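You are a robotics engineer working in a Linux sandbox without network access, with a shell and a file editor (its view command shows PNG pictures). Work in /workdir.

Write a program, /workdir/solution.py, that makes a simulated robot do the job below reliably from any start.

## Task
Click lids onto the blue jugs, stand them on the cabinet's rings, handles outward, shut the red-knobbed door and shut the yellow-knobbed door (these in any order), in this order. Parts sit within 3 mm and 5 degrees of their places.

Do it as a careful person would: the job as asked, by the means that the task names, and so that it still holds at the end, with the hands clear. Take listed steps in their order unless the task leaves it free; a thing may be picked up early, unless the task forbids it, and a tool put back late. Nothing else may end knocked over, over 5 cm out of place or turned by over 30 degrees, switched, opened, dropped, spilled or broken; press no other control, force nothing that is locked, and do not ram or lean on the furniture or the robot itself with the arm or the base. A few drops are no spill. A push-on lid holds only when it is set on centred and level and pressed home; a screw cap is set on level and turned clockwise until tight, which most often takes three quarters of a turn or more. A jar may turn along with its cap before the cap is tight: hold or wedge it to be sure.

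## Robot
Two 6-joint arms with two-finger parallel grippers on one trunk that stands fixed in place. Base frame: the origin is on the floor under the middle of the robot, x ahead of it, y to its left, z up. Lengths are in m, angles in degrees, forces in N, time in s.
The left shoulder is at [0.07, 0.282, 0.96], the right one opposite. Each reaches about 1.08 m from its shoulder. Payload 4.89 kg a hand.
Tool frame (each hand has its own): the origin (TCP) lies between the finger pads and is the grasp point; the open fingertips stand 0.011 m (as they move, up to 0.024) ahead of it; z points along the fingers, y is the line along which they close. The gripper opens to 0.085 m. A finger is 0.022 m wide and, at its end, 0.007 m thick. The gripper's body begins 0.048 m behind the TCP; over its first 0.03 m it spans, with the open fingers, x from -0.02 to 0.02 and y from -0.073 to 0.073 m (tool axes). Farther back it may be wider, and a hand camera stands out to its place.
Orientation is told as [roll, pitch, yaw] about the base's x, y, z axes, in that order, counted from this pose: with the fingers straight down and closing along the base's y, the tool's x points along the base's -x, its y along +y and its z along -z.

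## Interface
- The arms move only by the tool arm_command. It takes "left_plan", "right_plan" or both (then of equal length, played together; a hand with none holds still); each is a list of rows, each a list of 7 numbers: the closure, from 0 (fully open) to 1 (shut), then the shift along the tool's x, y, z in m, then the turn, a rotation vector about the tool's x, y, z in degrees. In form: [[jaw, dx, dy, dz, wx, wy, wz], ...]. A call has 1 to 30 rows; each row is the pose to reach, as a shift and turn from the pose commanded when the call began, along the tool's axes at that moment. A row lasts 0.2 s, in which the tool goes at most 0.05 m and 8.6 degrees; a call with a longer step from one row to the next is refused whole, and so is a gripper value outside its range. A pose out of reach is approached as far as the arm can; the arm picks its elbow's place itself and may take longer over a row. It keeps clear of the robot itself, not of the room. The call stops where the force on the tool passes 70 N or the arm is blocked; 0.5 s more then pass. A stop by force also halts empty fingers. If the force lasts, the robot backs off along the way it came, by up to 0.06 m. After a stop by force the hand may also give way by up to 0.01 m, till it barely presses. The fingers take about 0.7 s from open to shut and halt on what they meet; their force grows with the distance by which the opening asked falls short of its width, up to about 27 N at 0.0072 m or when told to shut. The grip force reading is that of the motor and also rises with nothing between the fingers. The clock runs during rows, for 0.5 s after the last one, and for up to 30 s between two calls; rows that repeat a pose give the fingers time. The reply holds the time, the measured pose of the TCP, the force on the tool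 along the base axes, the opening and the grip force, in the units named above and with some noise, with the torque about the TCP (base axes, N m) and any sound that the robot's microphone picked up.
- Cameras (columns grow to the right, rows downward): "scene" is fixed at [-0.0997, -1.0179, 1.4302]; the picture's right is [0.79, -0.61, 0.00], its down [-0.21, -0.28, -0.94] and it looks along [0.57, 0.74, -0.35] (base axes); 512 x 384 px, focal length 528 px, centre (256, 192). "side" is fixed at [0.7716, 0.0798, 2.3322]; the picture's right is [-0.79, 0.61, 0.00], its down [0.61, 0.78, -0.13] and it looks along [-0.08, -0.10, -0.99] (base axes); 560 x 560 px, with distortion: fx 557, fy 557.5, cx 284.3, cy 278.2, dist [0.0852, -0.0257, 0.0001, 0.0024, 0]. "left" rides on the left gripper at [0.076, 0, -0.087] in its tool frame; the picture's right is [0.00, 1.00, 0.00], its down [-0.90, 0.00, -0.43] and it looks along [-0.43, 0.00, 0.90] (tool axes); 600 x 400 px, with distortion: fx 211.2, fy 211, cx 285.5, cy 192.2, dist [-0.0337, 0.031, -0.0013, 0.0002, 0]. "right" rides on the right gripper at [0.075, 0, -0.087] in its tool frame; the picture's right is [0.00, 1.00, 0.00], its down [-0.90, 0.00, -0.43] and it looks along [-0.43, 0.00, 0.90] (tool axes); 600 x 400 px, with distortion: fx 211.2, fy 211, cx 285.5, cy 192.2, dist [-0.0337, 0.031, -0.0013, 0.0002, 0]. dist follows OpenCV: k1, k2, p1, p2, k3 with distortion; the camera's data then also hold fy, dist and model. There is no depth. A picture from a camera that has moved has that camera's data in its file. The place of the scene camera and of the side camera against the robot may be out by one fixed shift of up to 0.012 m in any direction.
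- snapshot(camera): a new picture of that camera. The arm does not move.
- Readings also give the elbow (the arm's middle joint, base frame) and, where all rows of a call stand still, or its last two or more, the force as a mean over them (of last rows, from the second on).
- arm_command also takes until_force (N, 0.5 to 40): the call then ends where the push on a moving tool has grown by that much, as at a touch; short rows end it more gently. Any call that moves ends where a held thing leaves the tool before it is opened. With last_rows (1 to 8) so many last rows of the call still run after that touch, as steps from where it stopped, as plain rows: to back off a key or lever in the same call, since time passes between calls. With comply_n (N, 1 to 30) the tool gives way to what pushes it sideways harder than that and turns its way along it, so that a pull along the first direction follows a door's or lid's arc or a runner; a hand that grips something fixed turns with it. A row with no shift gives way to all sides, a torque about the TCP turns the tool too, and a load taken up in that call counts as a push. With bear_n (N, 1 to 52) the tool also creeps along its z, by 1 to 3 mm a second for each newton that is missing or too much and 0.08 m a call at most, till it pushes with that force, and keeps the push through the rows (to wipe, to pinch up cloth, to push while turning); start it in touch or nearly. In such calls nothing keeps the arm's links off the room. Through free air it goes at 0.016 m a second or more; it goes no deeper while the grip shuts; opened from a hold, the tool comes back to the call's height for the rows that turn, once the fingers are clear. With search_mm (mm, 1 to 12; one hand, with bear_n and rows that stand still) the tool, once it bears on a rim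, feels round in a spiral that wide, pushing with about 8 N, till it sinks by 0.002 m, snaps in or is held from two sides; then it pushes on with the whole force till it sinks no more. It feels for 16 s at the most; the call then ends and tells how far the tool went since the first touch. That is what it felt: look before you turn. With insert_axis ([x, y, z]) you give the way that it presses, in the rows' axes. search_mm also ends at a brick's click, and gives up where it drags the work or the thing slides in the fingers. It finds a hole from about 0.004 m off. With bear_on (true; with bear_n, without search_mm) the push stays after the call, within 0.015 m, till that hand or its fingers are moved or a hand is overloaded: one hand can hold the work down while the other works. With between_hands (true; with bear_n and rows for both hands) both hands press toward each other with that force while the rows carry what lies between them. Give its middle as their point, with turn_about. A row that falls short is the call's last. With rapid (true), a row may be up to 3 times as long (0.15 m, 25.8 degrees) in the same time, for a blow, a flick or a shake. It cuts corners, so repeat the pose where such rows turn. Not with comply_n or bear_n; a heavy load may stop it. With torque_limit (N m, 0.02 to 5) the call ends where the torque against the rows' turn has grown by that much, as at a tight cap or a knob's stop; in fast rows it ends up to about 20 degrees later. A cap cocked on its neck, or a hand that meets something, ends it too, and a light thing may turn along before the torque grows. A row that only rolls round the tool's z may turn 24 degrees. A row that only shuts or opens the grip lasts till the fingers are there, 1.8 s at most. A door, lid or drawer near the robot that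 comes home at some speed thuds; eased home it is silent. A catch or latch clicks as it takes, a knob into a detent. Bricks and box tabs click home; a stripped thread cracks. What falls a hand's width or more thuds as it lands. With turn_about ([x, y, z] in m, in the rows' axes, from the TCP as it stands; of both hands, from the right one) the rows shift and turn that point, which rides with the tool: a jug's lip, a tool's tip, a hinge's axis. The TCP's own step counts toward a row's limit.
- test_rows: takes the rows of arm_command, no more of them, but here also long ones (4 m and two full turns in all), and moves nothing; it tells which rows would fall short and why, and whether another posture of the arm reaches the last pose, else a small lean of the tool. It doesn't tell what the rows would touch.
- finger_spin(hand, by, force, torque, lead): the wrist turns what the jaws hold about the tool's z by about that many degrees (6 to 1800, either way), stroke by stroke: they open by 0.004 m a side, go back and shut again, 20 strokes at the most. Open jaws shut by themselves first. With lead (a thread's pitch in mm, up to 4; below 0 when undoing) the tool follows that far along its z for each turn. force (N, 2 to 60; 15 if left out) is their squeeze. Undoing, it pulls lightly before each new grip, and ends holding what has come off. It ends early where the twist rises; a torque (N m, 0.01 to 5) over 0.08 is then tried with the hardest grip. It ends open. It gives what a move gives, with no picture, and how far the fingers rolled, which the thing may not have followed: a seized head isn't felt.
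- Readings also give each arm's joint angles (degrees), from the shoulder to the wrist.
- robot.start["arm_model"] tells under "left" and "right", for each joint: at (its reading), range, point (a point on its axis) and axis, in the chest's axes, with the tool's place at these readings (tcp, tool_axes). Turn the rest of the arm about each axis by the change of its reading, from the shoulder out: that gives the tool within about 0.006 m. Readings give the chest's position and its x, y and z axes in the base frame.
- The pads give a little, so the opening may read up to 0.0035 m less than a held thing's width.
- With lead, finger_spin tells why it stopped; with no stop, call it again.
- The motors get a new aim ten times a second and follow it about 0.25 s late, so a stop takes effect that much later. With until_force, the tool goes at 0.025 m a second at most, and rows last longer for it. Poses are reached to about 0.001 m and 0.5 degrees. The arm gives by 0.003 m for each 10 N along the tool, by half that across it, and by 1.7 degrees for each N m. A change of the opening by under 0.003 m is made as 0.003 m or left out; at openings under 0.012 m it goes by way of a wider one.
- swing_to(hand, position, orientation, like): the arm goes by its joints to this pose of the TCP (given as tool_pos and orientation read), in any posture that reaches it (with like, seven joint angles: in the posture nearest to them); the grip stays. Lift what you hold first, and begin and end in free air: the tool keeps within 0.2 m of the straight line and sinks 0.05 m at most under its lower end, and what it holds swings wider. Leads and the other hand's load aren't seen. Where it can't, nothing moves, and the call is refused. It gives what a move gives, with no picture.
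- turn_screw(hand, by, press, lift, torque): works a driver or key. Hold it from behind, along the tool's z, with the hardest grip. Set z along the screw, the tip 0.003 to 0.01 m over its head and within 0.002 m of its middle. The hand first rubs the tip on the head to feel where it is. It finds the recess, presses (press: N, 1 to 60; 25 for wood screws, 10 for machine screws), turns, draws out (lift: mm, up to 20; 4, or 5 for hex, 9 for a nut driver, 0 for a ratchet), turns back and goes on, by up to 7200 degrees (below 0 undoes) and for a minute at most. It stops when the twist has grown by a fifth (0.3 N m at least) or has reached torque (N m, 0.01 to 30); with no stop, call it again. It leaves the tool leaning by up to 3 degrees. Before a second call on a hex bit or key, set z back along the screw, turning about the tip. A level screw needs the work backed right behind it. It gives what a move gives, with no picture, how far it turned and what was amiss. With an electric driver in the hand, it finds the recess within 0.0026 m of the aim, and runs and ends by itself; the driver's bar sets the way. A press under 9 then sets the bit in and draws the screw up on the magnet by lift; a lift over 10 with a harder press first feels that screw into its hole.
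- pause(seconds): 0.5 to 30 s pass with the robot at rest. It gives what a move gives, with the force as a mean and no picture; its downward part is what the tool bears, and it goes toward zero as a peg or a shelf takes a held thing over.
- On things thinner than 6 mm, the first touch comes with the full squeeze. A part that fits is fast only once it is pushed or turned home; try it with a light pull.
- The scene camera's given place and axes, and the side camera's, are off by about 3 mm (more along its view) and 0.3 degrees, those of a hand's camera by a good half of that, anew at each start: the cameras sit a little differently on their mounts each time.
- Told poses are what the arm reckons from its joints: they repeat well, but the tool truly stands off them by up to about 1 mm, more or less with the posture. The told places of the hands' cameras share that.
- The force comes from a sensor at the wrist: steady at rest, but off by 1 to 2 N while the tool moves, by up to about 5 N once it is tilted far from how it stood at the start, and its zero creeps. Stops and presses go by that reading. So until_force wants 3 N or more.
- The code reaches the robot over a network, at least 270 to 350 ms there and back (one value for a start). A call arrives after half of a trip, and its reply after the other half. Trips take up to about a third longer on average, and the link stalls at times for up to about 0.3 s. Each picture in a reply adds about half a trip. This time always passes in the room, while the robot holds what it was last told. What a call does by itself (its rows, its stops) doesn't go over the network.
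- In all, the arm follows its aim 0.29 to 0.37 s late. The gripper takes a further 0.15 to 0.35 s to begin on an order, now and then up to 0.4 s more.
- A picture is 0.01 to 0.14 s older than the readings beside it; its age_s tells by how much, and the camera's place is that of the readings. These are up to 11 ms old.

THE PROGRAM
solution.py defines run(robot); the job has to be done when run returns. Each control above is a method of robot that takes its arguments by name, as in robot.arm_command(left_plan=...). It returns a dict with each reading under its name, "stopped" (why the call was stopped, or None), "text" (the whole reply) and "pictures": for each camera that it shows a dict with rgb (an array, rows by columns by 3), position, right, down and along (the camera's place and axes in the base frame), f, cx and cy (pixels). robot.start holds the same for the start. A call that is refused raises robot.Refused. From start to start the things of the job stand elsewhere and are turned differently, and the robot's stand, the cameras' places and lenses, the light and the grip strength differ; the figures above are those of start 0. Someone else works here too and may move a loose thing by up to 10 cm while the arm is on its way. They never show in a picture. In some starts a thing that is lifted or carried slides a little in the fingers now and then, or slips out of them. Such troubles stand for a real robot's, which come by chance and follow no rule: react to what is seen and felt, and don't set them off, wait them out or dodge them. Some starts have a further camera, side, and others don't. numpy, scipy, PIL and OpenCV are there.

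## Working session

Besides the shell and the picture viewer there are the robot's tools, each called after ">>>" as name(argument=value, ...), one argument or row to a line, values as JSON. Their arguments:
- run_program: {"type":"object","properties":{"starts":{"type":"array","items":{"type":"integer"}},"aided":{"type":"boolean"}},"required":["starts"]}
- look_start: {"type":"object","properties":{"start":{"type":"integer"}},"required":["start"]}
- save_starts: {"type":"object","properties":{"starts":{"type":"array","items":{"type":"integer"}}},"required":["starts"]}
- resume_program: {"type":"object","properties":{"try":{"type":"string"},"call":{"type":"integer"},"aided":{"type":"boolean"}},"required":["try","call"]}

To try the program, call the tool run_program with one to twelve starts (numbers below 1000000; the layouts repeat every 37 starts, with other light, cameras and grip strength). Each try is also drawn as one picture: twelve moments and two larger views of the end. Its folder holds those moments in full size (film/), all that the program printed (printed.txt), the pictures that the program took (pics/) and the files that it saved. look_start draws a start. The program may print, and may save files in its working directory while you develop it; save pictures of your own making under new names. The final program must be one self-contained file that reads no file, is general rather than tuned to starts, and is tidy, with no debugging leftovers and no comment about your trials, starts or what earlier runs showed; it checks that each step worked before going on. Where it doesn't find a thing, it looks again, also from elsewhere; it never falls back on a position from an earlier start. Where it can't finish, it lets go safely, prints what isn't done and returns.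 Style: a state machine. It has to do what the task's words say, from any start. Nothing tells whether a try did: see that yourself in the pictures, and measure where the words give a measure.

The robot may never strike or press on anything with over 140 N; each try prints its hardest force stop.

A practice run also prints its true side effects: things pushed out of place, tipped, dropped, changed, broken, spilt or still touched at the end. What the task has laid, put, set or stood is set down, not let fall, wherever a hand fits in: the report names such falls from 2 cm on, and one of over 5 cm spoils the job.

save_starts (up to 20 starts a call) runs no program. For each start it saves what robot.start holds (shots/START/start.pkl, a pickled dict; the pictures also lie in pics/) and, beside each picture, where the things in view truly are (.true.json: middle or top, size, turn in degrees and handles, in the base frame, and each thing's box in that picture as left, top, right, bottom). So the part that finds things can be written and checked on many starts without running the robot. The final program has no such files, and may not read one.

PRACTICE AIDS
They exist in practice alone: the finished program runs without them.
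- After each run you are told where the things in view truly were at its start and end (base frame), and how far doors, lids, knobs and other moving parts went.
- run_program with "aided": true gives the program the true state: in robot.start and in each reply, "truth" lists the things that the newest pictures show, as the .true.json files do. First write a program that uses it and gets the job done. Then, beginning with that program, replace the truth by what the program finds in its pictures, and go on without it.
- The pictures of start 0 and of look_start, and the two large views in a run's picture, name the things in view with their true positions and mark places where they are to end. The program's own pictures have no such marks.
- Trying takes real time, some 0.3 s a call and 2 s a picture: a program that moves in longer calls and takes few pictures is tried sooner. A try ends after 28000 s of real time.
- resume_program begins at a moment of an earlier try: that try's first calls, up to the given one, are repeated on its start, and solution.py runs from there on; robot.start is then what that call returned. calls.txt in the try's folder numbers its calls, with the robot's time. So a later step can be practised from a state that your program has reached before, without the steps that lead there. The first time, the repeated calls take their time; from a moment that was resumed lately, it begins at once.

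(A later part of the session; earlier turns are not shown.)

```bash
cd /workdir; mkdir -p dev; cat > dev/common.py <<'E'
import pickle, json, glob, os, numpy as np
def load(n):
    s=pickle.load(open(f'/workdir/shots/{n}/start.pkl','rb'))
    things={}
    for f in sorted(glob.glob(f'/workdir/shots/{n}/pics/*.true.json')):
        for t in json.load(open(f))['things']:
            things[(t['name'],tuple(t['centre']))]=t
    return s,list(things.values())
E
cd dev; python3 -c "
from common import *
for n in range(40):
    s,T=load(n)
    print('==',n,list(s['pictures']),s['left_tool_pos'],s['right_tool_pos'],s['chest position'], s['pictures']['scene']['position'])
    for t in sorted(T,key=lambda t:t['name']):
        print('   ',{k:v for k,v in t.items() if k not in('box','moves','axis','shut_open')}.values())
" | sed 's/dict_values//' | head -150
```

```text
== 0 ['scene', 'right', 'left', 'side'] [0.5442, 0.3221, 1.1426] [0.5412, -0.1474, 1.1235] [0.0001, 0.0003, 0.96] [-0.0997 -1.0179  1.4302]
    (['blue lid', [0.574, 0.093, 0.745], [0.089, 0.089, 0.046], -75.0, 0, [0.722, 0.768], [[0.574, 0.093, 0.76]]])
    (['blue lid', [0.663, 0.005, 0.745], [0.089, 0.089, 0.046], -35.0, 0, [0.722, 0.768], [[0.663, 0.005, 0.76]]])
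    (['blue lid', [0.751, -0.083, 0.745], [0.089, 0.089, 0.046], 5.0, 0, [0.722, 0.768], [[0.751, -0.083, 0.76]]])
    (['jug cabinet', [0.8, 0.143, 0.849], [0.365, 0.157, 0.255], -45.0, 0, [0.722, 0.977]])
    (['red-knobbed door', [0.526, 0.186, 0.851], [[0.449, 0.176, 0.872]], [0.614, 0.216, 0.722], 112.0])
    (['small blue jug', [0.615, 0.367, 0.796], [0.09, 0.135, 0.147], -101.0, 0, [0.722, 0.869], [[0.554, 0.379, 0.815]]])
    (['small blue jug', [0.433, 0.279, 0.796], [0.09, 0.135, 0.147], -65.0, 0, [0.722, 0.869], [[0.376, 0.253, 0.815]]])
    (['small blue jug', [1.103, -0.334, 0.744], [0.09, 0.135, 0.147], 49.0, 86, [0.67, 0.818], [[1.091, -0.393, 0.72]]])
    (['yellow-knobbed door', [0.843, -0.131, 0.851], [[0.833, -0.208, 0.872]], [0.874, -0.043, 0.722], 112.0])
== 1 ['scene', 'right', 'left', 'side'] [0.5396, 0.1506, 1.071] [0.6926, -0.4126, 1.0644] [0.0001, 0.0002, 0.9601] [-0.0038 -0.6601  1.1105]
    (['blue lid', [0.61, -0.013, 0.745], [0.089, 0.089, 0.046], -75.0, 0, [0.722, 0.768], [[0.61, -0.013, 0.76]]])
    (['blue lid', [0.698, -0.101, 0.745], [0.089, 0.089, 0.046], -35.0, 0, [0.722, 0.768], [[0.698, -0.101, 0.76]]])
    (['blue lid', [0.786, -0.19, 0.745], [0.089, 0.089, 0.046], 5.0, 0, [0.722, 0.768], [[0.786, -0.19, 0.76]]])
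    (['jug cabinet', [0.835, 0.036, 0.849], [0.365, 0.157, 0.255], -45.0, 0, [0.722, 0.977]])
    (['red-knobbed door', [0.562, 0.079, 0.851], [[0.485, 0.069, 0.872]], [0.649, 0.11, 0.722], 112.0])
    (['small blue jug', [0.616, 0.329, 0.796], [0.09, 0.135, 0.147], -151.0, 0, [0.722, 0.869], [[0.585, 0.383, 0.815]]])
    (['small blue jug', [0.487, 0.227, 0.796], [0.09, 0.135, 0.147], 12.0, 0, [0.722, 0.869], [[0.5, 0.166, 0.815]]])
    (['small blue jug', [1.085, -0.301, 0.796], [0.09, 0.135, 0.147], 131.0, 0, [0.722, 0.869], [[1.132, -0.26, 0.815]]])
    (['yellow-knobbed door', [0.879, -0.237, 0.851], [[0.868, -0.314, 0.872]], [0.909, -0.15, 0.722], 112.0])
== 2 ['scene', 'right', 'left', 'side'] [0.5589, 0.286, 1.0777] [0.5343, -0.1697, 1.0883] [-0.0, -0.0, 0.9601] [ 0.2146 -0.7811  1.1547]
    (['blue lid', [0.542, 0.062, 0.745], [0.089, 0.089, 0.046], 128.0, 0, [0.722, 0.768], [[0.542, 0.062, 0.76]]])
    (['blue lid', [0.663, 0.005, 0.745], [0.089, 0.089, 0.046], -35.0, 0, [0.722, 0.768], [[0.663, 0.005, 0.76]]])
    (['blue lid', [0.751, -0.083, 0.745], [0.089, 0.089, 0.046], 5.0, 0, [0.722, 0.768], [[0.751, -0.083, 0.76]]])
    (['jug cabinet', [0.8, 0.142, 0.849], [0.365, 0.157, 0.255], -45.0, 0, [0.722, 0.977]])
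    (['plastic cup', [0.799, 0.488, 0.76], [0.074, 0.072, 0.1], -55.0, 0, [0.71, 0.81]])
    (['red-knobbed door', [0.526, 0.186, 0.851], [[0.449, 0.175, 0.872]], [0.614, 0.216, 0.722], 112.0])
    (['small blue jug', [0.592, 0.366, 0.796], [0.09, 0.135, 0.147], 121.0, 0, [0.722, 0.869], [[0.645, 0.398, 0.815]]])
    (['small blue jug', [0.413, 0.25, 0.796], [0.09, 0.135, 0.147], 150.0, 0, [0.722, 0.869], [[0.444, 0.304, 0.815]]])
    (['small blue jug', [0.977, -0.262, 0.796], [0.09, 0.135, 0.147], -25.0, 0, [0.722, 0.869], [[0.95, -0.318, 0.815]]])
    (['yellow-knobbed door', [0.843, -0.131, 0.851], [[0.833, -0.208, 0.872]], [0.874, -0.043, 0.722], 112.0])
== 3 ['scene', 'right', 'left', 'side'] [0.5522, 0.2574, 1.0728] [0.5362, -0.1643, 1.1603] [-0.0002, 0.0001, 0.96] [ 0.7173 -0.8914  1.2922]
    (['blue lid', [0.645, 0.093, 0.745], [0.089, 0.089, 0.046], -75.0, 0, [0.722, 0.768], [[0.645, 0.093, 0.76]]])
    (['blue lid', [0.733, 0.005, 0.745], [0.089, 0.089, 0.046], -35.0, 0, [0.722, 0.768], [[0.733, 0.005, 0.76]]])
    (['blue lid', [0.793, -0.12, 0.745], [0.089, 0.089, 0.046], -119.0, 0, [0.722, 0.768], [[0.793, -0.12, 0.76]]])
    (['jug cabinet', [0.871, 0.142, 0.849], [0.365, 0.157, 0.255], -45.0, 0, [0.722, 0.977]])
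    (['red-knobbed door', [0.597, 0.186, 0.851], [[0.52, 0.175, 0.872]], [0.685, 0.216, 0.722], 112.0])
    (['small blue jug', [0.683, 0.379, 0.796], [0.09, 0.135, 0.147], -104.0, 0, [0.722, 0.869], [[0.622, 0.394, 0.815]]])
    (['small blue jug', [0.48, 0.23, 0.796], [0.09, 0.135, 0.147], 160.0, 0, [0.722, 0.869], [[0.502, 0.288, 0.815]]])
    (['small blue jug', [1.071, -0.245, 0.796], [0.09, 0.135, 0.147], -146.0, 0, [0.722, 0.869], [[1.036, -0.194, 0.815]]])
    (['yellow-knobbed door', [0.914, -0.131, 0.851], [[0.904, -0.208, 0.872]], [0.944, -0.043, 0.722], 112.0])
== 4 ['scene', 'right', 'left', 'side'] [0.5036, 0.2454, 1.0848] [0.6427, -0.2411, 1.0803] [-0.0001, -0.0001, 0.96] [ 6.0000e-04 -1.0077e+00  1.2704e+00]
    (['blue lid', [0.61, 0.058, 0.745], [0.089, 0.089, 0.046], -75.0, 0, [0.722, 0.768], [[0.61, 0.058, 0.76]]])
    (['blue lid', [0.698, -0.03, 0.745], [0.089, 0.089, 0.046], -35.0, 0, [0.722, 0.768], [[0.698, -0.03, 0.76]]])
    (['blue lid', [0.786, -0.119, 0.745], [0.089, 0.089, 0.046], 5.0, 0, [0.722, 0.768], [[0.786, -0.119, 0.76]]])
    (['jug cabinet', [0.835, 0.107, 0.849], [0.365, 0.157, 0.255], -45.0, 0, [0.722, 0.977]])
    (['red-knobbed door', [0.562, 0.15, 0.851], [[0.485, 0.14, 0.872]], [0.649, 0.181, 0.722], 112.0])
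    (['small blue jug', [0.645, 0.304, 0.796], [0.09, 0.135, 0.147], 167.0, 0, [0.722, 0.869], [[0.659, 0.365, 0.815]]])
    (['small blue jug', [0.421, 0.276, 0.796], [0.09, 0.135, 0.147], -158.0, 0, [0.722, 0.869], [[0.398, 0.334, 0.815]]])
    (['small blue jug', [0.976, -0.251, 0.796], [0.09, 0.135, 0.147], 49.0, 0, [0.722, 0.869], [[1.023, -0.292, 0.815]]])
    (['yellow-knobbed door', [0.879, -0.166, 0.851], [[0.868, -0.243, 0.872]], [0.909, -0.079, 0.722], 112.0])
== 5 ['scene', 'right', 'left', 'side'] [0.5434, 0.1367, 1.0899] [0.5201, -0.2086, 1.1157] [-0.0, -0.0, 0.9601] [ 0.4971 -0.9576  1.1097]
    (['blue lid', [0.6, 0.049, 0.745], [0.089, 0.089, 0.046], 128.0, 0, [0.722, 0.768], [[0.6, 0.049, 0.76]]])
    (['blue lid', [0.663, -0.066, 0.745], [0.089, 0.089, 0.046], -35.0, 0, [0.722, 0.768], [[0.663, -0.066, 0.76]]])
    (['blue lid', [0.751, -0.154, 0.745], [0.089, 0.089, 0.046], 5.0, 0, [0.722, 0.768], [[0.751, -0.154, 0.76]]])
    (['jug cabinet', [0.8, 0.072, 0.849], [0.365, 0.157, 0.255], -45.0, 0, [0.722, 0.977]])
    (['pine board', [0.739, 0.011, 0.722], [0.86, 0.36, 0.024], -45.0, 0, [0.71, 0.734]])
    (['red-knobbed door', [0.526, 0.115, 0.851], [[0.449, 0.105, 0.872]], [0.614, 0.145, 0.722], 112.0])
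    (['small blue jug', [0.568, 0.232, 0.796], [0.09, 0.135, 0.147], 53.0, 0, [0.722, 0.869], [[0.617, 0.194, 0.815]]])
    (['small blue jug', [0.383, 0.243, 0.796], [0.09, 0.135, 0.147], 131.0, 0, [0.722, 0.869], [[0.43, 0.284, 0.815]]])
    (['small blue jug', [0.945, -0.312, 0.796], [0.09, 0.135, 0.147], 112.0, 0, [0.722, 0.869], [[1.002, -0.288, 0.815]]])
    (['yellow-knobbed door', [0.843, -0.202, 0.851], [[0.833, -0.279, 0.872]], [0.874, -0.114, 0.722], 112.0])
== 6 ['scene', 'right', 'left', 'side'] [0.55, 0.1098, 1.076] [0.5472, -0.4152, 1.0768] [-0.0, -0.0, 0.9599] [-0.0712 -1.1819  1.303 ]
    (['blue lid', [0.539, -0.083, 0.745], [0.089, 0.089, 0.046], -75.0, 0, [0.722, 0.768], [[0.539, -0.083, 0.76]]])
    (['blue lid', [0.627, -0.172, 0.745], [0.089, 0.089, 0.046], -35.0, 0, [0.722, 0.768], [[0.627, -0.172, 0.76]]])
    (['blue lid', [0.716, -0.26, 0.745], [0.089, 0.089, 0.046], 5.0, 0, [0.722, 0.768], [[0.716, -0.26, 0.76]]])
    (['jug cabinet', [0.765, -0.034, 0.849], [0.365, 0.157, 0.255], -45.0, 0, [0.722, 0.977]])
    (['pine board', [0.704, -0.095, 0.722], [0.86, 0.36, 0.024], -45.0, 0, [0.71, 0.734]])
    (['plastic cup', [0.764, 0.311, 0.76], [0.074, 0.072, 0.1], -55.0, 0, [0.71, 0.81]])
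    (['red-knobbed door', [0.491, 0.009, 0.851], [[0.414, -0.001, 0.872]], [0.579, 0.039, 0.722], 112.0])
    (['small blue jug', [0.51, 0.302, 0.796], [0.09, 0.135, 0.147], 177.0, 0, [0.722, 0.869], [[0.513, 0.364, 0.815]]])
    (['small blue jug', [0.398, 0.102, 0.796], [0.09, 0.135, 0.147], -65.0, 0, [0.722, 0.869], [[0.341, 0.076, 0.815]]])
    (['small blue jug', [0.972, -0.385, 0.796], [0.09, 0.135, 0.147], -160.0, 0, [0.722, 0.869], [[0.951, -0.327, 0.815]]])
    (['yellow-knobbed door', [0.808, -0.308, 0.851], [[0.798, -0.385, 0.872]], [0.838, -0.22, 0.722], 112.0])
== 7 ['scene', 'right', 'left', 'side'] [0.5853, 0.22, 1.1596] [0.5216, -0.2048, 1.1541] [0.0, -0.0001, 0.96] [ 0.243  -0.848   1.0984]
    (['blue lid', [0.574, 0.023, 0.745], [0.089, 0.089, 0.046], -75.0, 0, [0.722, 0.768], [[0.574, 0.023, 0.76]]])
    (['blue lid', [0.663, -0.066, 0.745], [0.089, 0.089, 0.046], -35.0, 0, [0.722, 0.768], [[0.663, -0.066, 0.76]]])
    (['blue lid', [0.729, -0.173, 0.745], [0.089, 0.089, 0.046], 121.0, 0, [0.722, 0.768], [[0.729, -0.173, 0.76]]])
    (['jug cabinet', [0.8, 0.072, 0.849], [0.365, 0.157, 0.255], -45.0, 0, [0.722, 0.977]])
    (['red-knobbed door', [0.526, 0.115, 0.851], [[0.449, 0.105, 0.872]], [0.614, 0.145, 0.722], 112.0])
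    (['small blue jug', [0.56, 0.394, 0.796], [0.09, 0.135, 0.147], 103.0, 0, [0.722, 0.869], [[0.621, 0.408, 0.815]]])
    (['small blue jug', [0.404, 0.214, 0.796], [0.09, 0.135, 0.147], -115.0, 0, [0.722, 0.869], [[0.348, 0.24, 0.815]]])
    (['small blue jug', [0.914, -0.338, 0.796], [0.09, 0.135, 0.147], 22.0, 0, [0.722, 0.869], [[0.937, -0.396, 0.815]]])
    (['yellow-knobbed door', [0.843, -0.202, 0.851], [[0.833, -0.279, 0.872]], [0.874, -0.114, 0.722], 112.0])
== 8 ['scene', 'right', 'left', 'side'] [0.5254, 0.1928, 1.1122] [0.5859, -0.2463, 1.0659] [0.0002, 0.0, 0.9601] [ 0.5429 -0.9205  1.1407]
    (['blue lid', [0.645, 0.093, 0.745], [0.089, 0.089, 0.046], -75.0, 0, [0.722, 0.768], [[0.645, 0.093, 0.76]]])
    (['blue lid', [0.733, 0.005, 0.745], [0.089, 0.089, 0.046], -35.0, 0, [0.722, 0.768], [[0.733, 0.005, 0.76]]])
    (['blue lid', [0.809, -0.091, 0.745], [0.089, 0.089, 0.046], -130.0, 0, [0.722, 0.768], [[0.809, -0.091, 0.76]]])
    (['red-knobbed door', [0.597, 0.186, 0.851], [[0.52, 0.175, 0.872]], [0.685, 0.216, 0.722], 112.0])
    (['small blue jug', [0.612, 0.29, 0.796], [0.09, 0.135, 0.147], 55.0, 0, [0.722, 0.869], [[0.663, 0.255, 0.815]]])
    (['small blue jug', [0.439, 0.259, 0.796], [0.09, 0.135, 0.147], -132.0, 0, [0.722, 0.869], [[0.393, 0.301, 0.815]]])
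    (['small blue jug', [1.055, -0.272, 0.796], [0.09, 0.135, 0.147], -48.0, 0, [0.722, 0.869], [[1.009, -0.314, 0.815]]])
    (['yellow-knobbed door', [0.914, -0.131, 0.851], [[0.904, -0.208, 0.872]], [0.944, -0.043, 0.722], 112.0])
== 9 ['scene', 'right', 'left', 'side'] [0.6414, 0.2423, 1.1022] [0.6095, -0.302, 1.1124] [0.0, -0.0, 0.9599] [ 0.5113 -0.9391  1.1759]
    (['blue lid', [0.574, 0.023, 0.745], [0.089, 0.089, 0.046], -75.0, 0, [0.722, 0.768], [[0.574, 0.023, 0.76]]])
    (['blue lid', [0.633, -0.095, 0.745], [0.089, 0.089, 0.046], -134.0, 0, [0.722, 0.768], [[0.633, -0.095, 0.76]]])
    (['blue lid', [0.711, -0.175, 0.745], [0.089, 0.089, 0.046], 137.0, 0, [0.722, 0.768], [[0.711, -0.175, 0.76]]])
    (['bottle cap', [1.018, 0.255, 0.918], [0.033, 0.033, 0.016], -45.0, 0, [0.91, 0.926]])
    (['jug cabinet', [0.8, 0.072, 0.849], [0.365, 0.157, 0.255], -45.0, 0, [0.722, 0.977]])
    (['plastic cup', [0.799, 0.417, 0.76], [0.074, 0.072, 0.1], -55.0, 0, [0.71, 0.81]])
    (['red-knobbed door', [0.526, 0.115, 0.851], [[0.449, 0.105, 0.872]], [0.614, 0.145, 0.722], 112.0])
    (['small blue jug', [0.608, 0.318, 0.796], [0.09, 0.135, 0.147], 38.0, 0, [0.722, 0.869], [[0.646, 0.27, 0.815]]])
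    (['small blue jug', [0.407, 0.169, 0.796], [0.09, 0.135, 0.147], 137.0, 0, [0.722, 0.869], [[0.45, 0.215, 0.815]]])
    (['small blue jug', [0.924, -0.359, 0.796], [0.09, 0.135, 0.147], 9.0, 0, [0.722, 0.869], [[0.934, -0.42, 0.815]]])
    (['yellow-knobbed door', [0.843, -0.202, 0.851], [[0.833, -0.279, 0.872]], [0.874, -0.114, 0.722], 112.0])
== 10 ['scene', 'right', 'left', 'side'] [0.5363, 0.1641, 1.0796] [0.5174, -0.2153, 1.1629] [0.0001, -0.0, 0.9599] [ 0.0164 -0.5489  1.2012]
    (['blue lid', [0.586, 0.047, 0.745], [0.089, 0.089, 0.046], -59.0, 0, [0.722, 0.768], [[0.586, 0.047, 0.76]]])
    (['blue lid', [0.663, -0.066, 0.745], [0.089, 0.089, 0.046], -35.0, 0, [0.722, 0.768], [[0.663, -0.066, 0.76]]])
    (['blue lid', [0.751, -0.154, 0.745], [0.089, 0.089, 0.046], 5.0, 0, [0.722, 0.768], [[0.751, -0.154, 0.76]]])
    (['jug cabinet', [0.8, 0.072, 0.849], [0.365, 0.157, 0.255], -45.0, 0, [0.722, 0.977]])
    (['pine board', [0.739, 0.011, 0.722], [0.86, 0.36, 0.024], -45.0, 0, [0.71, 0.734]])
    (['red-knobbed door', [0.526, 0.115, 0.851], [[0.449, 0.105, 0.872]], [0.614, 0.145, 0.722], 112.0])
    (['small blue jug', [0.598, 0.35, 0.796], [0.09, 0.135, 0.147], 91.0, 0, [0.722, 0.869], [[0.66, 0.351, 0.815]]])
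    (['small blue jug', [0.503, 0.206, 0.796], [0.09, 0.135, 0.147], -56.0, 0, [0.722, 0.869], [[0.452, 0.171, 0.815]]])
    (['small blue jug', [0.946, -0.16, 0.796], [0.09, 0.135, 0.147], -33.0, 0, [0.722, 0.869], [[0.911, -0.212, 0.815]]])
    (['yellow-knobbed door', [0.843, -0.202, 0.851], [[0.833, -0.279, 0.872]], [0.874, -0.114, 0.722], 112.0])
== 11 ['scene', 'right', 'left', 'side'] [0.5405, 0.1485, 1.1689] [0.5015, -0.3326, 1.1049] [-0.0, -0.0001, 0.96] [-0.0251 -0.8352  1.1579]
    (['blue lid', [0.523, -0.008, 0.745], [0.089, 0.089, 0.046], -48.0, 0, [0.722, 0.768], [[0.523, -0.008, 0.76]]])
    (['blue lid', [0.627, -0.101, 0.745], [0.089, 0.089, 0.046], -35.0, 0, [0.722, 0.768], [[0.627, -0.101, 0.76]]])
    (['blue lid', [0.716, -0.189, 0.745], [0.089, 0.089, 0.046], 5.0, 0, [0.722, 0.768], [[0.716, -0.189, 0.76]]])
    (['jug cabinet', [0.765, 0.037, 0.849], [0.365, 0.157, 0.255], -45.0, 0, [0.722, 0.977]])
    (['red-knobbed door', [0.491, 0.08, 0.851], [[0.414, 0.069, 0.872]], [0.579, 0.11, 0.722], 112.0])
    (['small blue jug', [0.408, 0.456, 0.744], [0.09, 0.135, 0.147], -135.0, 86, [0.67, 0.818], [[0.35, 0.44, 0.72]]])
    (['small blue jug', [0.347, 0.156, 0.796], [0.09, 0.135, 0.147], 118.0, 0, [0.722, 0.869], [[0.402, 0.185, 0.815]]])
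    (['small blue jug', [0.89, -0.326, 0.796], [0.09, 0.135, 0.147], -90.0, 0, [0.722, 0.869], [[0.828, -0.326, 0.815]]])
    (['yellow-knobbed door', [0.808, -0.237, 0.851], [[0.798, -0.314, 0.872]], [0.838, -0.149, 0.722], 112.0])
== 12 ['scene', 'right', 'left', 'side'] [0.5449, 0.1308, 1.1314] [0.6472, -0.3387, 1.119] [-0.0001, 0.0001, 0.96] [ 0.0316 -0.737   1.2519]
    (['blue lid', [0.552, 0.004, 0.745], [0.089, 0.089, 0.046], 13.0, 0, [0.722, 0.768], [[0.552, 0.004, 0.76]]])
    (['blue lid', [0.627, -0.101, 0.745], [0.089, 0.089, 0.046], -35.0, 0, [0.722, 0.768], [[0.627, -0.101, 0.76]]])
    (['blue lid', [0.716, -0.19, 0.745], [0.089, 0.089, 0.046], 5.0, 0, [0.722, 0.768], [[0.716, -0.19, 0.76]]])
    (['jug cabinet', [0.765, 0.036, 0.849], [0.365, 0.157, 0.255], -45.0, 0, [0.722, 0.977]])
    (['red-knobbed door', [0.491, 0.079, 0.851], [[0.414, 0.069, 0.872]], [0.579, 0.11, 0.722], 112.0])
    (['small blue jug', [0.475, 0.304, 0.796], [0.09, 0.135, 0.147], -150.0, 0, [0.722, 0.869], [[0.444, 0.358, 0.815]]])
    (['small blue jug', [0.396, 0.147, 0.796], [0.09, 0.135, 0.147], 72.0, 0, [0.722, 0.869], [[0.455, 0.127, 0.815]]])
    (['small blue jug', [0.874, -0.375, 0.796], [0.09, 0.135, 0.147], -51.0, 0, [0.722, 0.869], [[0.825, -0.415, 0.815]]])
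    (['yellow-knobbed door', [0.808, -0.237, 0.851], [[0.798, -0.314, 0.872]], [0.838, -0.15, 0.722], 112.0])
== 13 ['scene', 'right', 'left', 'side'] [0.6286, 0.2349, 1.1098] [0.4871, -0.2767, 1.124] [-0.0001, 0.0, 0.9599] [ 0.6992 -1.0209  1.0843]
    (['blue lid', [0.645, 0.023, 0.745], [0.089, 0.089, 0.046], -75.0, 0, [0.722, 0.768], [[0.645, 0.023, 0.76]]])
    (['blue lid', [0.733, -0.066, 0.745], [0.089, 0.089, 0.046], -35.0, 0, [0.722, 0.768], [[0.733, -0.066, 0.76]]])
    (['blue lid', [0.822, -0.154, 0.745], [0.089, 0.089, 0.046], 5.0, 0, [0.722, 0.768], [[0.822, -0.154, 0.76]]])
    (['jug cabinet', [0.871, 0.072, 0.849], [0.365, 0.157, 0.255], -45.0, 0, [0.722, 0.977]])
    (['red-knobbed door', [0.597, 0.115, 0.851], [[0.52, 0.105, 0.872]], [0.685, 0.145, 0.722], 112.0])
    (['small blue jug', [0.62, 0.31, 0.796], [0.09, 0.135, 0.147], 96.0, 0, [0.722, 0.869], [[0.682, 0.317, 0.815]]])
    (['small blue jug', [0.345, 0.31, 0.744], [0.09, 0.135, 0.147], -112.0, 86, [0.67, 0.818], [[0.297, 0.273, 0.72]]])
    (['small blue jug', [1.055, -0.258, 0.796], [0.09, 0.135, 0.147], -163.0, 0, [0.722, 0.869], [[1.037, -0.198, 0.815]]])
    (['yellow-knobbed door', [0.914, -0.202, 0.851], [[0.904, -0.279, 0.872]], [0.944, -0.114, 0.722], 112.0])
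== 14 ['scene', 'right', 'left', 'side'] [0.5359, 0.1646, 1.1372] [0.5258, -0.3064, 1.1102] [-0.0001, -0.0, 0.9599] [-0.0319 -0.7021  1.1277]
    (['blue lid', [0.61, -0.013, 0.745], [0.089, 0.089, 0.046], -75.0, 0, [0.722, 0.768], [[0.61, -0.013, 0.76]]])
    (['blue lid', [0.698, -0.101, 0.745], [0.089, 0.089, 0.046], -35.0, 0, [0.722, 0.768], [[0.698, -0.101, 0.76]]])
    (['blue lid', [0.755, -0.222, 0.745], [0.089, 0.089, 0.046], 79.0, 0, [0.722, 0.768], [[0.755, -0.222, 0.76]]])Traceback (most recent call last):
  File "<string>", line 7, in <module>
    print('   ',{k:v for k,v in t.items() if k not in('box','moves','axis','shut_open')}.values())
    ~~~~~^^^^^^^^^^^^^^^^^^^^^^^^^^^^^^^^^^^^^^^^^^^^^^^^^^^^^^^^^^^^^^^^^^^^^^^^^^^^^^^^^^^^^^^^^
BrokenPipeError: [Errno 32] Broken pipe
```

```bash
cd /workdir/dev; python3 -c "
from common import *
for n in range(40):
    s,T=load(n)
    D={t['name']:t for t in T}
    r=np.array(D['red-knobbed door']['pivot'][:2]);y=np.array(D['yellow-knobbed door']['pivot'][:2])
    o=(r+y)/2; u=(y-r)/np.linalg.norm(y-r); v=np.array([-u[1],u[0]])
    ang=np.degrees(np.arctan2(u[1],u[0]))
    f=lambda p:'(%4.0f,%4.0f)'%(1000*(np.array(p[:2])-o)@u,1000*(np.array(p[:2])-o)@v)
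    J=sorted([t for t in T if 'jug' in t['name'] and 'blue' in t['name']],key=lambda t:np.array(t['centre'][:2])@u)
    L=sorted([t for t in T if t['name']=='blue lid'],key=lambda t:np.array(t['centre'][:2])@u)
    print(n,'S' if 'side' in s['pictures'] else '-','o',o.round(3),'%.0f w%.3f'%(ang,np.linalg.norm(y-r)),D['red-knobbed door']['now'],D['yellow-knobbed door']['now'],'J',' '.join(f(t['centre'])+'%4.0f'%((t['yaw']-90-ang+180)%360-180)+('T' if t['tilt'] else ' ') for t in J),'L',' '.join(f(t['centre'])+('T' if t['tilt'] else '') for t in L), set(tuple(t['size']) for t in J)-{(0.09,0.135,0.147)} or '', [t['name'] for t in T if t['name'] not in('blue lid','small blue jug','jug cabinet','red-knobbed door','yellow-knobbed door','pine board','plastic cup')] or '')
"
```

```text
0 S o [0.744 0.086] -45 w0.367 112.0 112.0 J (-356, -83)-110  (-289, 108)-146  ( 551, -45)   4T L (-125,-115) (   0,-115) ( 125,-115)  
1 S o [ 0.779 -0.02 ] -45 w0.368 112.0 112.0 J (-381, -32) -33  (-362, 132) 164  ( 415,  18)  86  L (-124,-115) (  -0,-115) ( 125,-115)  
2 S o [0.744 0.086] -45 w0.367 112.0 112.0 J (-350,-118) 105  (-305,  91)  76  ( 411, -82) -70  L (-126,-160) (   0,-115) ( 125,-115)  
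3 S o [0.814 0.086] -45 w0.366 112.0 112.0 J (-338,-135) 115  (-300, 114)-149  ( 416, -53) 169  L (-124,-115) (   0,-115) ( 131,-161)  
4 S o [0.779 0.051] -45 w0.368 112.0 112.0 J (-412, -94) 157  (-274,  84) 122  ( 353, -74)   4  L (-124,-115) (  -0,-115) ( 125,-115)  
5 S o [0.744 0.015] -45 w0.367 112.0 112.0 J (-416, -94)  86  (-277,  29)   8  ( 374, -90)  67  L (-126, -78) (   0,-115) ( 125,-115)  
6 S o [ 0.708 -0.09 ] -45 w0.366 112.0 112.0 J (-418, 137) 132  (-356, -83)-110  ( 395, -22) 155  L (-125,-115) (   0,-115) ( 125,-115)  
7 S o [0.744 0.015] -45 w0.367 112.0 112.0 J (-397, 138)  58  (-381, -99)-160  ( 370,-130) -23  L (-126,-115) (   0,-115) ( 122,-144)  
8 S o [0.814 0.086] -45 w0.366 112.0 112.0 J (-387,-144)-177  (-287,   1)  10  ( 424, -83) -93  L (-124,-115) (   0,-115) ( 122,-129)  
9 S o [0.744 0.015] -45 w0.367 112.0 112.0 J (-347,-129)  92  (-310, 118)  -7  ( 392,-138) -36  L (-126,-115) (  -1,-157) ( 111,-158)  ['bottle cap']
10 S o [0.744 0.015] -45 w0.367 112.0 112.0 J (-340, 134)  46  (-305, -35)-101  ( 267,  18) -78  L (-134, -89) (   0,-115) ( 125,-115)  
11 S o [ 0.708 -0.019] -45 w0.366 112.0 112.0 J (-549, 124)-180T (-380,-132)  73  ( 345, -88)-135  L (-139,-123) (   0,-115) ( 125,-115)  
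12 S o [ 0.708 -0.02 ] -45 w0.367 112.0 112.0 J (-394,  63) 165  (-339,-104)  27  ( 368,-133) -96  L (-127, -94) (  -0,-115) ( 126,-115)  
13 S o [0.814 0.015] -45 w0.366 112.0 112.0 J (-540,-124)-157T (-346,  71)  51  ( 363, -23) 152  L (-125,-115) (   0,-115) ( 125,-115)  
14 S o [ 0.779 -0.019] -45 w0.367 112.0 112.0 J (-365,-111) 150  (-345,  94) -20  ( 417, -56)  -9  L (-124,-115) (   0,-115) ( 126,-160)  
15 S o [ 0.779 -0.09 ] -45 w0.367 112.0 112.0 J (-368,-143)  42  (-347, 140)  57  ( 427, -27) -74  L (-125,-114) (  -7, -55) ( 136,-141)  
16 S o [ 0.787 -0.066] -90 w0.367 112.0 112.0 J (-544, -45)-171T (-420,  49) -13  ( 312,  12)-107  L (-262, 122) (  -1,-115) ( 124,-115)  
17 S o [ 0.779 -0.02 ] -45 w0.368 112.0 112.0 J (-409,-110)  41  (-397,  84) 106  ( 383,-120) 146  L (-262,  72) (  -0,-115) ( 127,-144)  
18 S o [ 0.708 -0.019] -45 w0.366 112.0 112.0 J (-366,-146)-143  (-350, 102)-109  ( 324, -21)  65  L (-124,-115) (   0,-115) ( 129,-141)  
19 S o [0.779 0.051] -45 w0.368 112.0 112.0 J (-381,-122)  40  (-344,  72) 172  ( 374, -90) 134  L (-124,-115) (  -0,-115) ( 125,-115)  
20 S o [0.779 0.051] -45 w0.368 112.0 112.0 J (-426, 103) 140  (-373, -45) -12  ( 371, -18)-162  L (-124,-115) (   4, -85) ( 124,-162)  ['bottle cap', 'tumbler']
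21 S o [ 0.779 -0.019] -45 w0.367 112.0 112.0 J (-314, -34)-110  (-295, 132) 151  ( 346, -85)-171  L (-124,-115) (   0,-115) ( 125,-115)  
22 S o [ 0.779 -0.019] -45 w0.367 112.0 112.0 J (-426,-125) 178  (-379,  59)  50  ( 383,  15)-139  L (-124,-115) (   0,-115) ( 125,-115)  
23 S o [ 0.787 -0.066] -90 w0.367 112.0 112.0 J (-542,  26)-170T (-428,-103) 175  ( 348, -83)  86  L (-126,-115) (  -1,-115) ( 124,-115)  
24 S o [0.779 0.122] -45 w0.368 112.0 112.0 J (-392,  88)   4  (-368,-117)  25  ( 387, -47) -60  L (-128, -64) (   1,-115) ( 121,-135)  
25 S o [0.779 0.051] -45 w0.368 112.0 112.0 J (-421,-112)-152  (-397,  88)  17  ( 403,-110)   9  L (-123,-150) (  -0,-115) ( 125,-115)  
26 S o [ 0.787 -0.064] -90 w0.367 112.0 112.0 J (-410, -80) -21  (-382,  83) -85  ( 318, -26)-126  L (-124,-115) (   1,-115) ( 126,-115)  
27 S o [0.744 0.015] -45 w0.367 112.0 112.0 J (-416,-107) 121  (-296,  86)  61  ( 366, -84) 146  L (-126,-115) (   0,-115) ( 125,-115)  
28 S o [ 0.708 -0.019] -45 w0.366 112.0 112.0 J (-530, 206) 162T (-342,-139)  89  ( 368, -52)-149  L (-124,-115) (   0,-115) ( 141, -99)  
29 S o [ 0.708 -0.019] -45 w0.366 112.0 112.0 J (-418, -96) -90  (-272, 121)  12  ( 337, -64) 154  L (-139, -86) (  13,-151) ( 137,-161)  
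30 S o [ 0.708 -0.09 ] -45 w0.366 112.0 112.0 J (-404, -78)-173  (-324,  64)-180  ( 405,-116) -85  L (-125,-115) (  -4,-101) ( 125,-115)  
31 S o [0.744 0.086] -45 w0.367 112.0 112.0 J (-403,  90)  -9  (-350,-116)  47  ( 403,  20) 121  L (-125,-115) (   0,-115) ( 125,-115)  
32 S o [ 0.787 -0.066] -90 w0.367 112.0 112.0 J (-560,  65) 179T (-554, -87)-176T ( 394,   3) -82  L (-120, -68) (  -1,-115) ( 124,-115)  
33 S o [0.744 0.015] -45 w0.367 112.0 112.0 J (-356, -83)-110  (-330,  99)-110  ( 316, -17) -99  L (-126,-115) (   0,-115) ( 125,-115)  
34 S o [ 0.787 -0.066] -90 w0.367 112.0 112.0 J (-546,  -9) 163T (-273, 102) -58  ( 352,   9) 152  L (-126,-115) (  -1,-115) ( 130,-152)  
35 S o [ 0.708 -0.09 ] -45 w0.366 112.0 112.0 J (-415,-144)  17  (-400, 129) 167  ( 394, -30)  23  L (-261,  42) (-117,-120) (  22,-151)  
36 S o [ 0.744 -0.126] -45 w0.367 112.0 112.0 J (-420,-140) 129  (-409,  38) 111  ( 318, -21) -81  L (-124,-138) (  -5, -97) ( 127, -88)  
37 S o [0.744 0.086] -45 w0.367 112.0 112.0 J (-356, -83)-110  (-289, 108)-146  ( 551, -45)   4T L (-125,-115) (   0,-115) ( 125,-115)  
38 S o [ 0.779 -0.019] -45 w0.367 112.0 112.0 J (-381, -31) -33  (-361, 132) 164  ( 415,  17)  86  L (-124,-115) (   0,-115) ( 125,-115)  
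39 S o [0.744 0.086] -45 w0.367 112.0 112.0 J (-350,-118) 105  (-305,  91)  76  ( 411, -82) -70  L (-126,-160) (   0,-115) ( 125,-115)  
```

```bash
cd /workdir/dev; python3 -c "
from common import *
from PIL import Image
for cam,name in(('scene','m_scene'),('side','m_side')):
  ims=[]
  for n in range(1,13):
    s,T=load(n)
    ims.append(s['pictures'][cam]['rgb'])
  H=max(i.shape[0] for i in ims);W=max(i.shape[1] for i in ims)
  M=np.zeros((H*3,W*4,3),np.uint8)
  for k,i in enumerate(ims): M[k//4*H:k//4*H+i.shape[0],k%4*W:k%4*W+i.shape[1]]=i
  Image.fromarray(M).save(name+'.png'); print(M.shape)
for n in range(40):
    s,T=load(n)
    print(n,[(c,p['rgb'].shape[:2],round(p['f'])) for c,p in s['pictures'].items()], s['pictures'].get('side',{}).get('position'))
"
```

```text
(1152, 2048, 3)
(1680, 2240, 3)
0 [('scene', (384, 512), 528), ('right', (400, 600), 211), ('left', (400, 600), 211), ('side', (560, 560), 557)] [0.7716 0.0798 2.3322]
1 [('scene', (384, 512), 494), ('right', (400, 600), 211), ('left', (400, 600), 211), ('side', (560, 560), 400)] [ 0.9055 -0.0426  1.8632]
2 [('scene', (384, 512), 356), ('right', (400, 600), 211), ('left', (400, 600), 211), ('side', (560, 560), 634)] [0.8287 0.1356 2.233 ]
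3 [('scene', (384, 512), 427), ('right', (400, 600), 211), ('left', (400, 600), 211), ('side', (560, 560), 439)] [0.902  0.219  1.8824]
4 [('scene', (384, 512), 527), ('right', (400, 600), 211), ('left', (400, 600), 211), ('side', (560, 560), 410)] [ 0.8518 -0.1255  1.846 ]
5 [('scene', (384, 512), 412), ('right', (400, 600), 211), ('left', (400, 600), 211), ('side', (560, 560), 427)] [ 0.7361 -0.2692  1.8421]
6 [('scene', (384, 512), 528), ('right', (400, 600), 211), ('left', (400, 600), 211), ('side', (560, 560), 495)] [ 0.7137 -0.126   2.2745]
7 [('scene', (384, 512), 352), ('right', (400, 600), 211), ('left', (400, 600), 211), ('side', (560, 560), 436)] [0.7987 0.0619 1.9239]
8 [('scene', (384, 512), 406), ('right', (400, 600), 211), ('left', (400, 600), 211), ('side', (560, 560), 391)] [ 0.8216 -0.1562  1.8537]
9 [('scene', (384, 512), 395), ('right', (400, 600), 211), ('left', (400, 600), 211), ('side', (560, 560), 480)] [ 0.755  -0.0441  1.8884]
10 [('scene', (384, 512), 404), ('right', (400, 600), 211), ('left', (400, 600), 211), ('side', (560, 560), 494)] [0.8217 0.0687 1.8271]
11 [('scene', (384, 512), 466), ('right', (400, 600), 211), ('left', (400, 600), 211), ('side', (560, 560), 513)] [0.8193 0.011  1.9802]
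12 [('scene', (384, 512), 451), ('right', (400, 600), 211), ('left', (400, 600), 211), ('side', (560, 560), 446)] [ 0.2918 -0.0747  1.8449]
13 [('scene', (384, 512), 453), ('right', (400, 600), 211), ('left', (400, 600), 211), ('side', (560, 560), 719)] [1.1346 0.0084 2.2096]
14 [('scene', (384, 512), 380), ('right', (400, 600), 211), ('left', (400, 600), 211), ('side', (560, 560), 620)] [ 0.8972 -0.0034  2.2358]
15 [('scene', (384, 512), 376), ('right', (400, 600), 211), ('left', (400, 600), 211), ('side', (560, 560), 447)] [ 0.8457 -0.0282  1.9015]
16 [('scene', (384, 512), 441), ('right', (400, 600), 211), ('left', (400, 600), 211), ('side', (560, 560), 676)] [0.8762 0.5495 2.1578]
17 [('scene', (384, 512), 370), ('right', (400, 600), 211), ('left', (400, 600), 211), ('side', (560, 560), 446)] [ 0.8914 -0.1099  1.8757]
18 [('scene', (384, 512), 528), ('right', (400, 600), 211), ('left', (400, 600), 211), ('side', (560, 560), 427)] [ 0.5124 -0.0304  1.8645]
19 [('scene', (384, 512), 470), ('right', (400, 600), 211), ('left', (400, 600), 211), ('side', (560, 560), 631)] [0.8772 0.1061 2.1925]
20 [('scene', (384, 512), 370), ('right', (400, 600), 211), ('left', (400, 600), 211), ('side', (560, 560), 545)] [ 0.448  -0.0619  2.2252]
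21 [('scene', (384, 512), 528), ('right', (400, 600), 211), ('left', (400, 600), 211), ('side', (560, 560), 493)] [ 0.8431 -0.0428  1.8628]
22 [('scene', (384, 512), 376), ('right', (400, 600), 211), ('left', (400, 600), 211), ('side', (560, 560), 434)] [ 0.7555 -0.2241  1.8791]
23 [('scene', (384, 512), 528), ('right', (400, 600), 211), ('left', (400, 600), 211), ('side', (560, 560), 590)] [ 0.9972 -0.0461  2.2533]
24 [('scene', (384, 512), 376), ('right', (400, 600), 211), ('left', (400, 600), 211), ('side', (560, 560), 496)] [0.7598 0.0104 2.2548]
25 [('scene', (384, 512), 528), ('right', (400, 600), 211), ('left', (400, 600), 211), ('side', (560, 560), 405)] [0.8995 0.1615 1.8782]
26 [('scene', (384, 512), 468), ('right', (400, 600), 211), ('left', (400, 600), 211), ('side', (560, 560), 444)] [ 0.8972 -0.0653  1.8192]
27 [('scene', (384, 512), 364), ('right', (400, 600), 211), ('left', (400, 600), 211), ('side', (560, 560), 476)] [0.8616 0.1444 1.8608]
28 [('scene', (384, 512), 450), ('right', (400, 600), 211), ('left', (400, 600), 211), ('side', (560, 560), 423)] [0.9284 0.1255 1.9509]
29 [('scene', (384, 512), 371), ('right', (400, 600), 211), ('left', (400, 600), 211), ('side', (560, 560), 459)] [0.8446 0.1499 1.8484]
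30 [('scene', (384, 512), 439), ('right', (400, 600), 211), ('left', (400, 600), 211), ('side', (560, 560), 467)] [ 0.973  -0.2532  1.8008]
31 [('scene', (384, 512), 528), ('right', (400, 600), 211), ('left', (400, 600), 211), ('side', (560, 560), 404)] [0.8892 0.2561 1.8621]
32 [('scene', (384, 512), 454), ('right', (400, 600), 211), ('left', (400, 600), 211), ('side', (560, 560), 676)] [ 0.8158 -0.0123  2.3174]
33 [('scene', (384, 512), 528), ('right', (400, 600), 211), ('left', (400, 600), 211), ('side', (560, 560), 564)] [ 0.7331 -0.0057  2.2135]
34 [('scene', (384, 512), 528), ('right', (400, 600), 211), ('left', (400, 600), 211), ('side', (560, 560), 582)] [ 1.0051 -0.0316  2.2552]
35 [('scene', (384, 512), 417), ('right', (400, 600), 211), ('left', (400, 600), 211), ('side', (560, 560), 408)] [0.7771 0.0119 1.913 ]
36 [('scene', (384, 512), 528), ('right', (400, 600), 211), ('left', (400, 600), 211), ('side', (560, 560), 744)] [0.0952 0.0401 2.1263]
37 [('scene', (384, 512), 338), ('right', (400, 600), 211), ('left', (400, 600), 211), ('side', (560, 560), 499)] [ 1.1221 -0.0189  1.9158]
38 [('scene', (384, 512), 528), ('right', (400, 600), 211), ('left', (400, 600), 211), ('side', (560, 560), 409)] [0.869  0.1084 1.8706]
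39 [('scene', (384, 512), 363), ('right', (400, 600), 211), ('left', (400, 600), 211), ('side', (560, 560), 550)] [0.7285 0.1151 2.2234]
```

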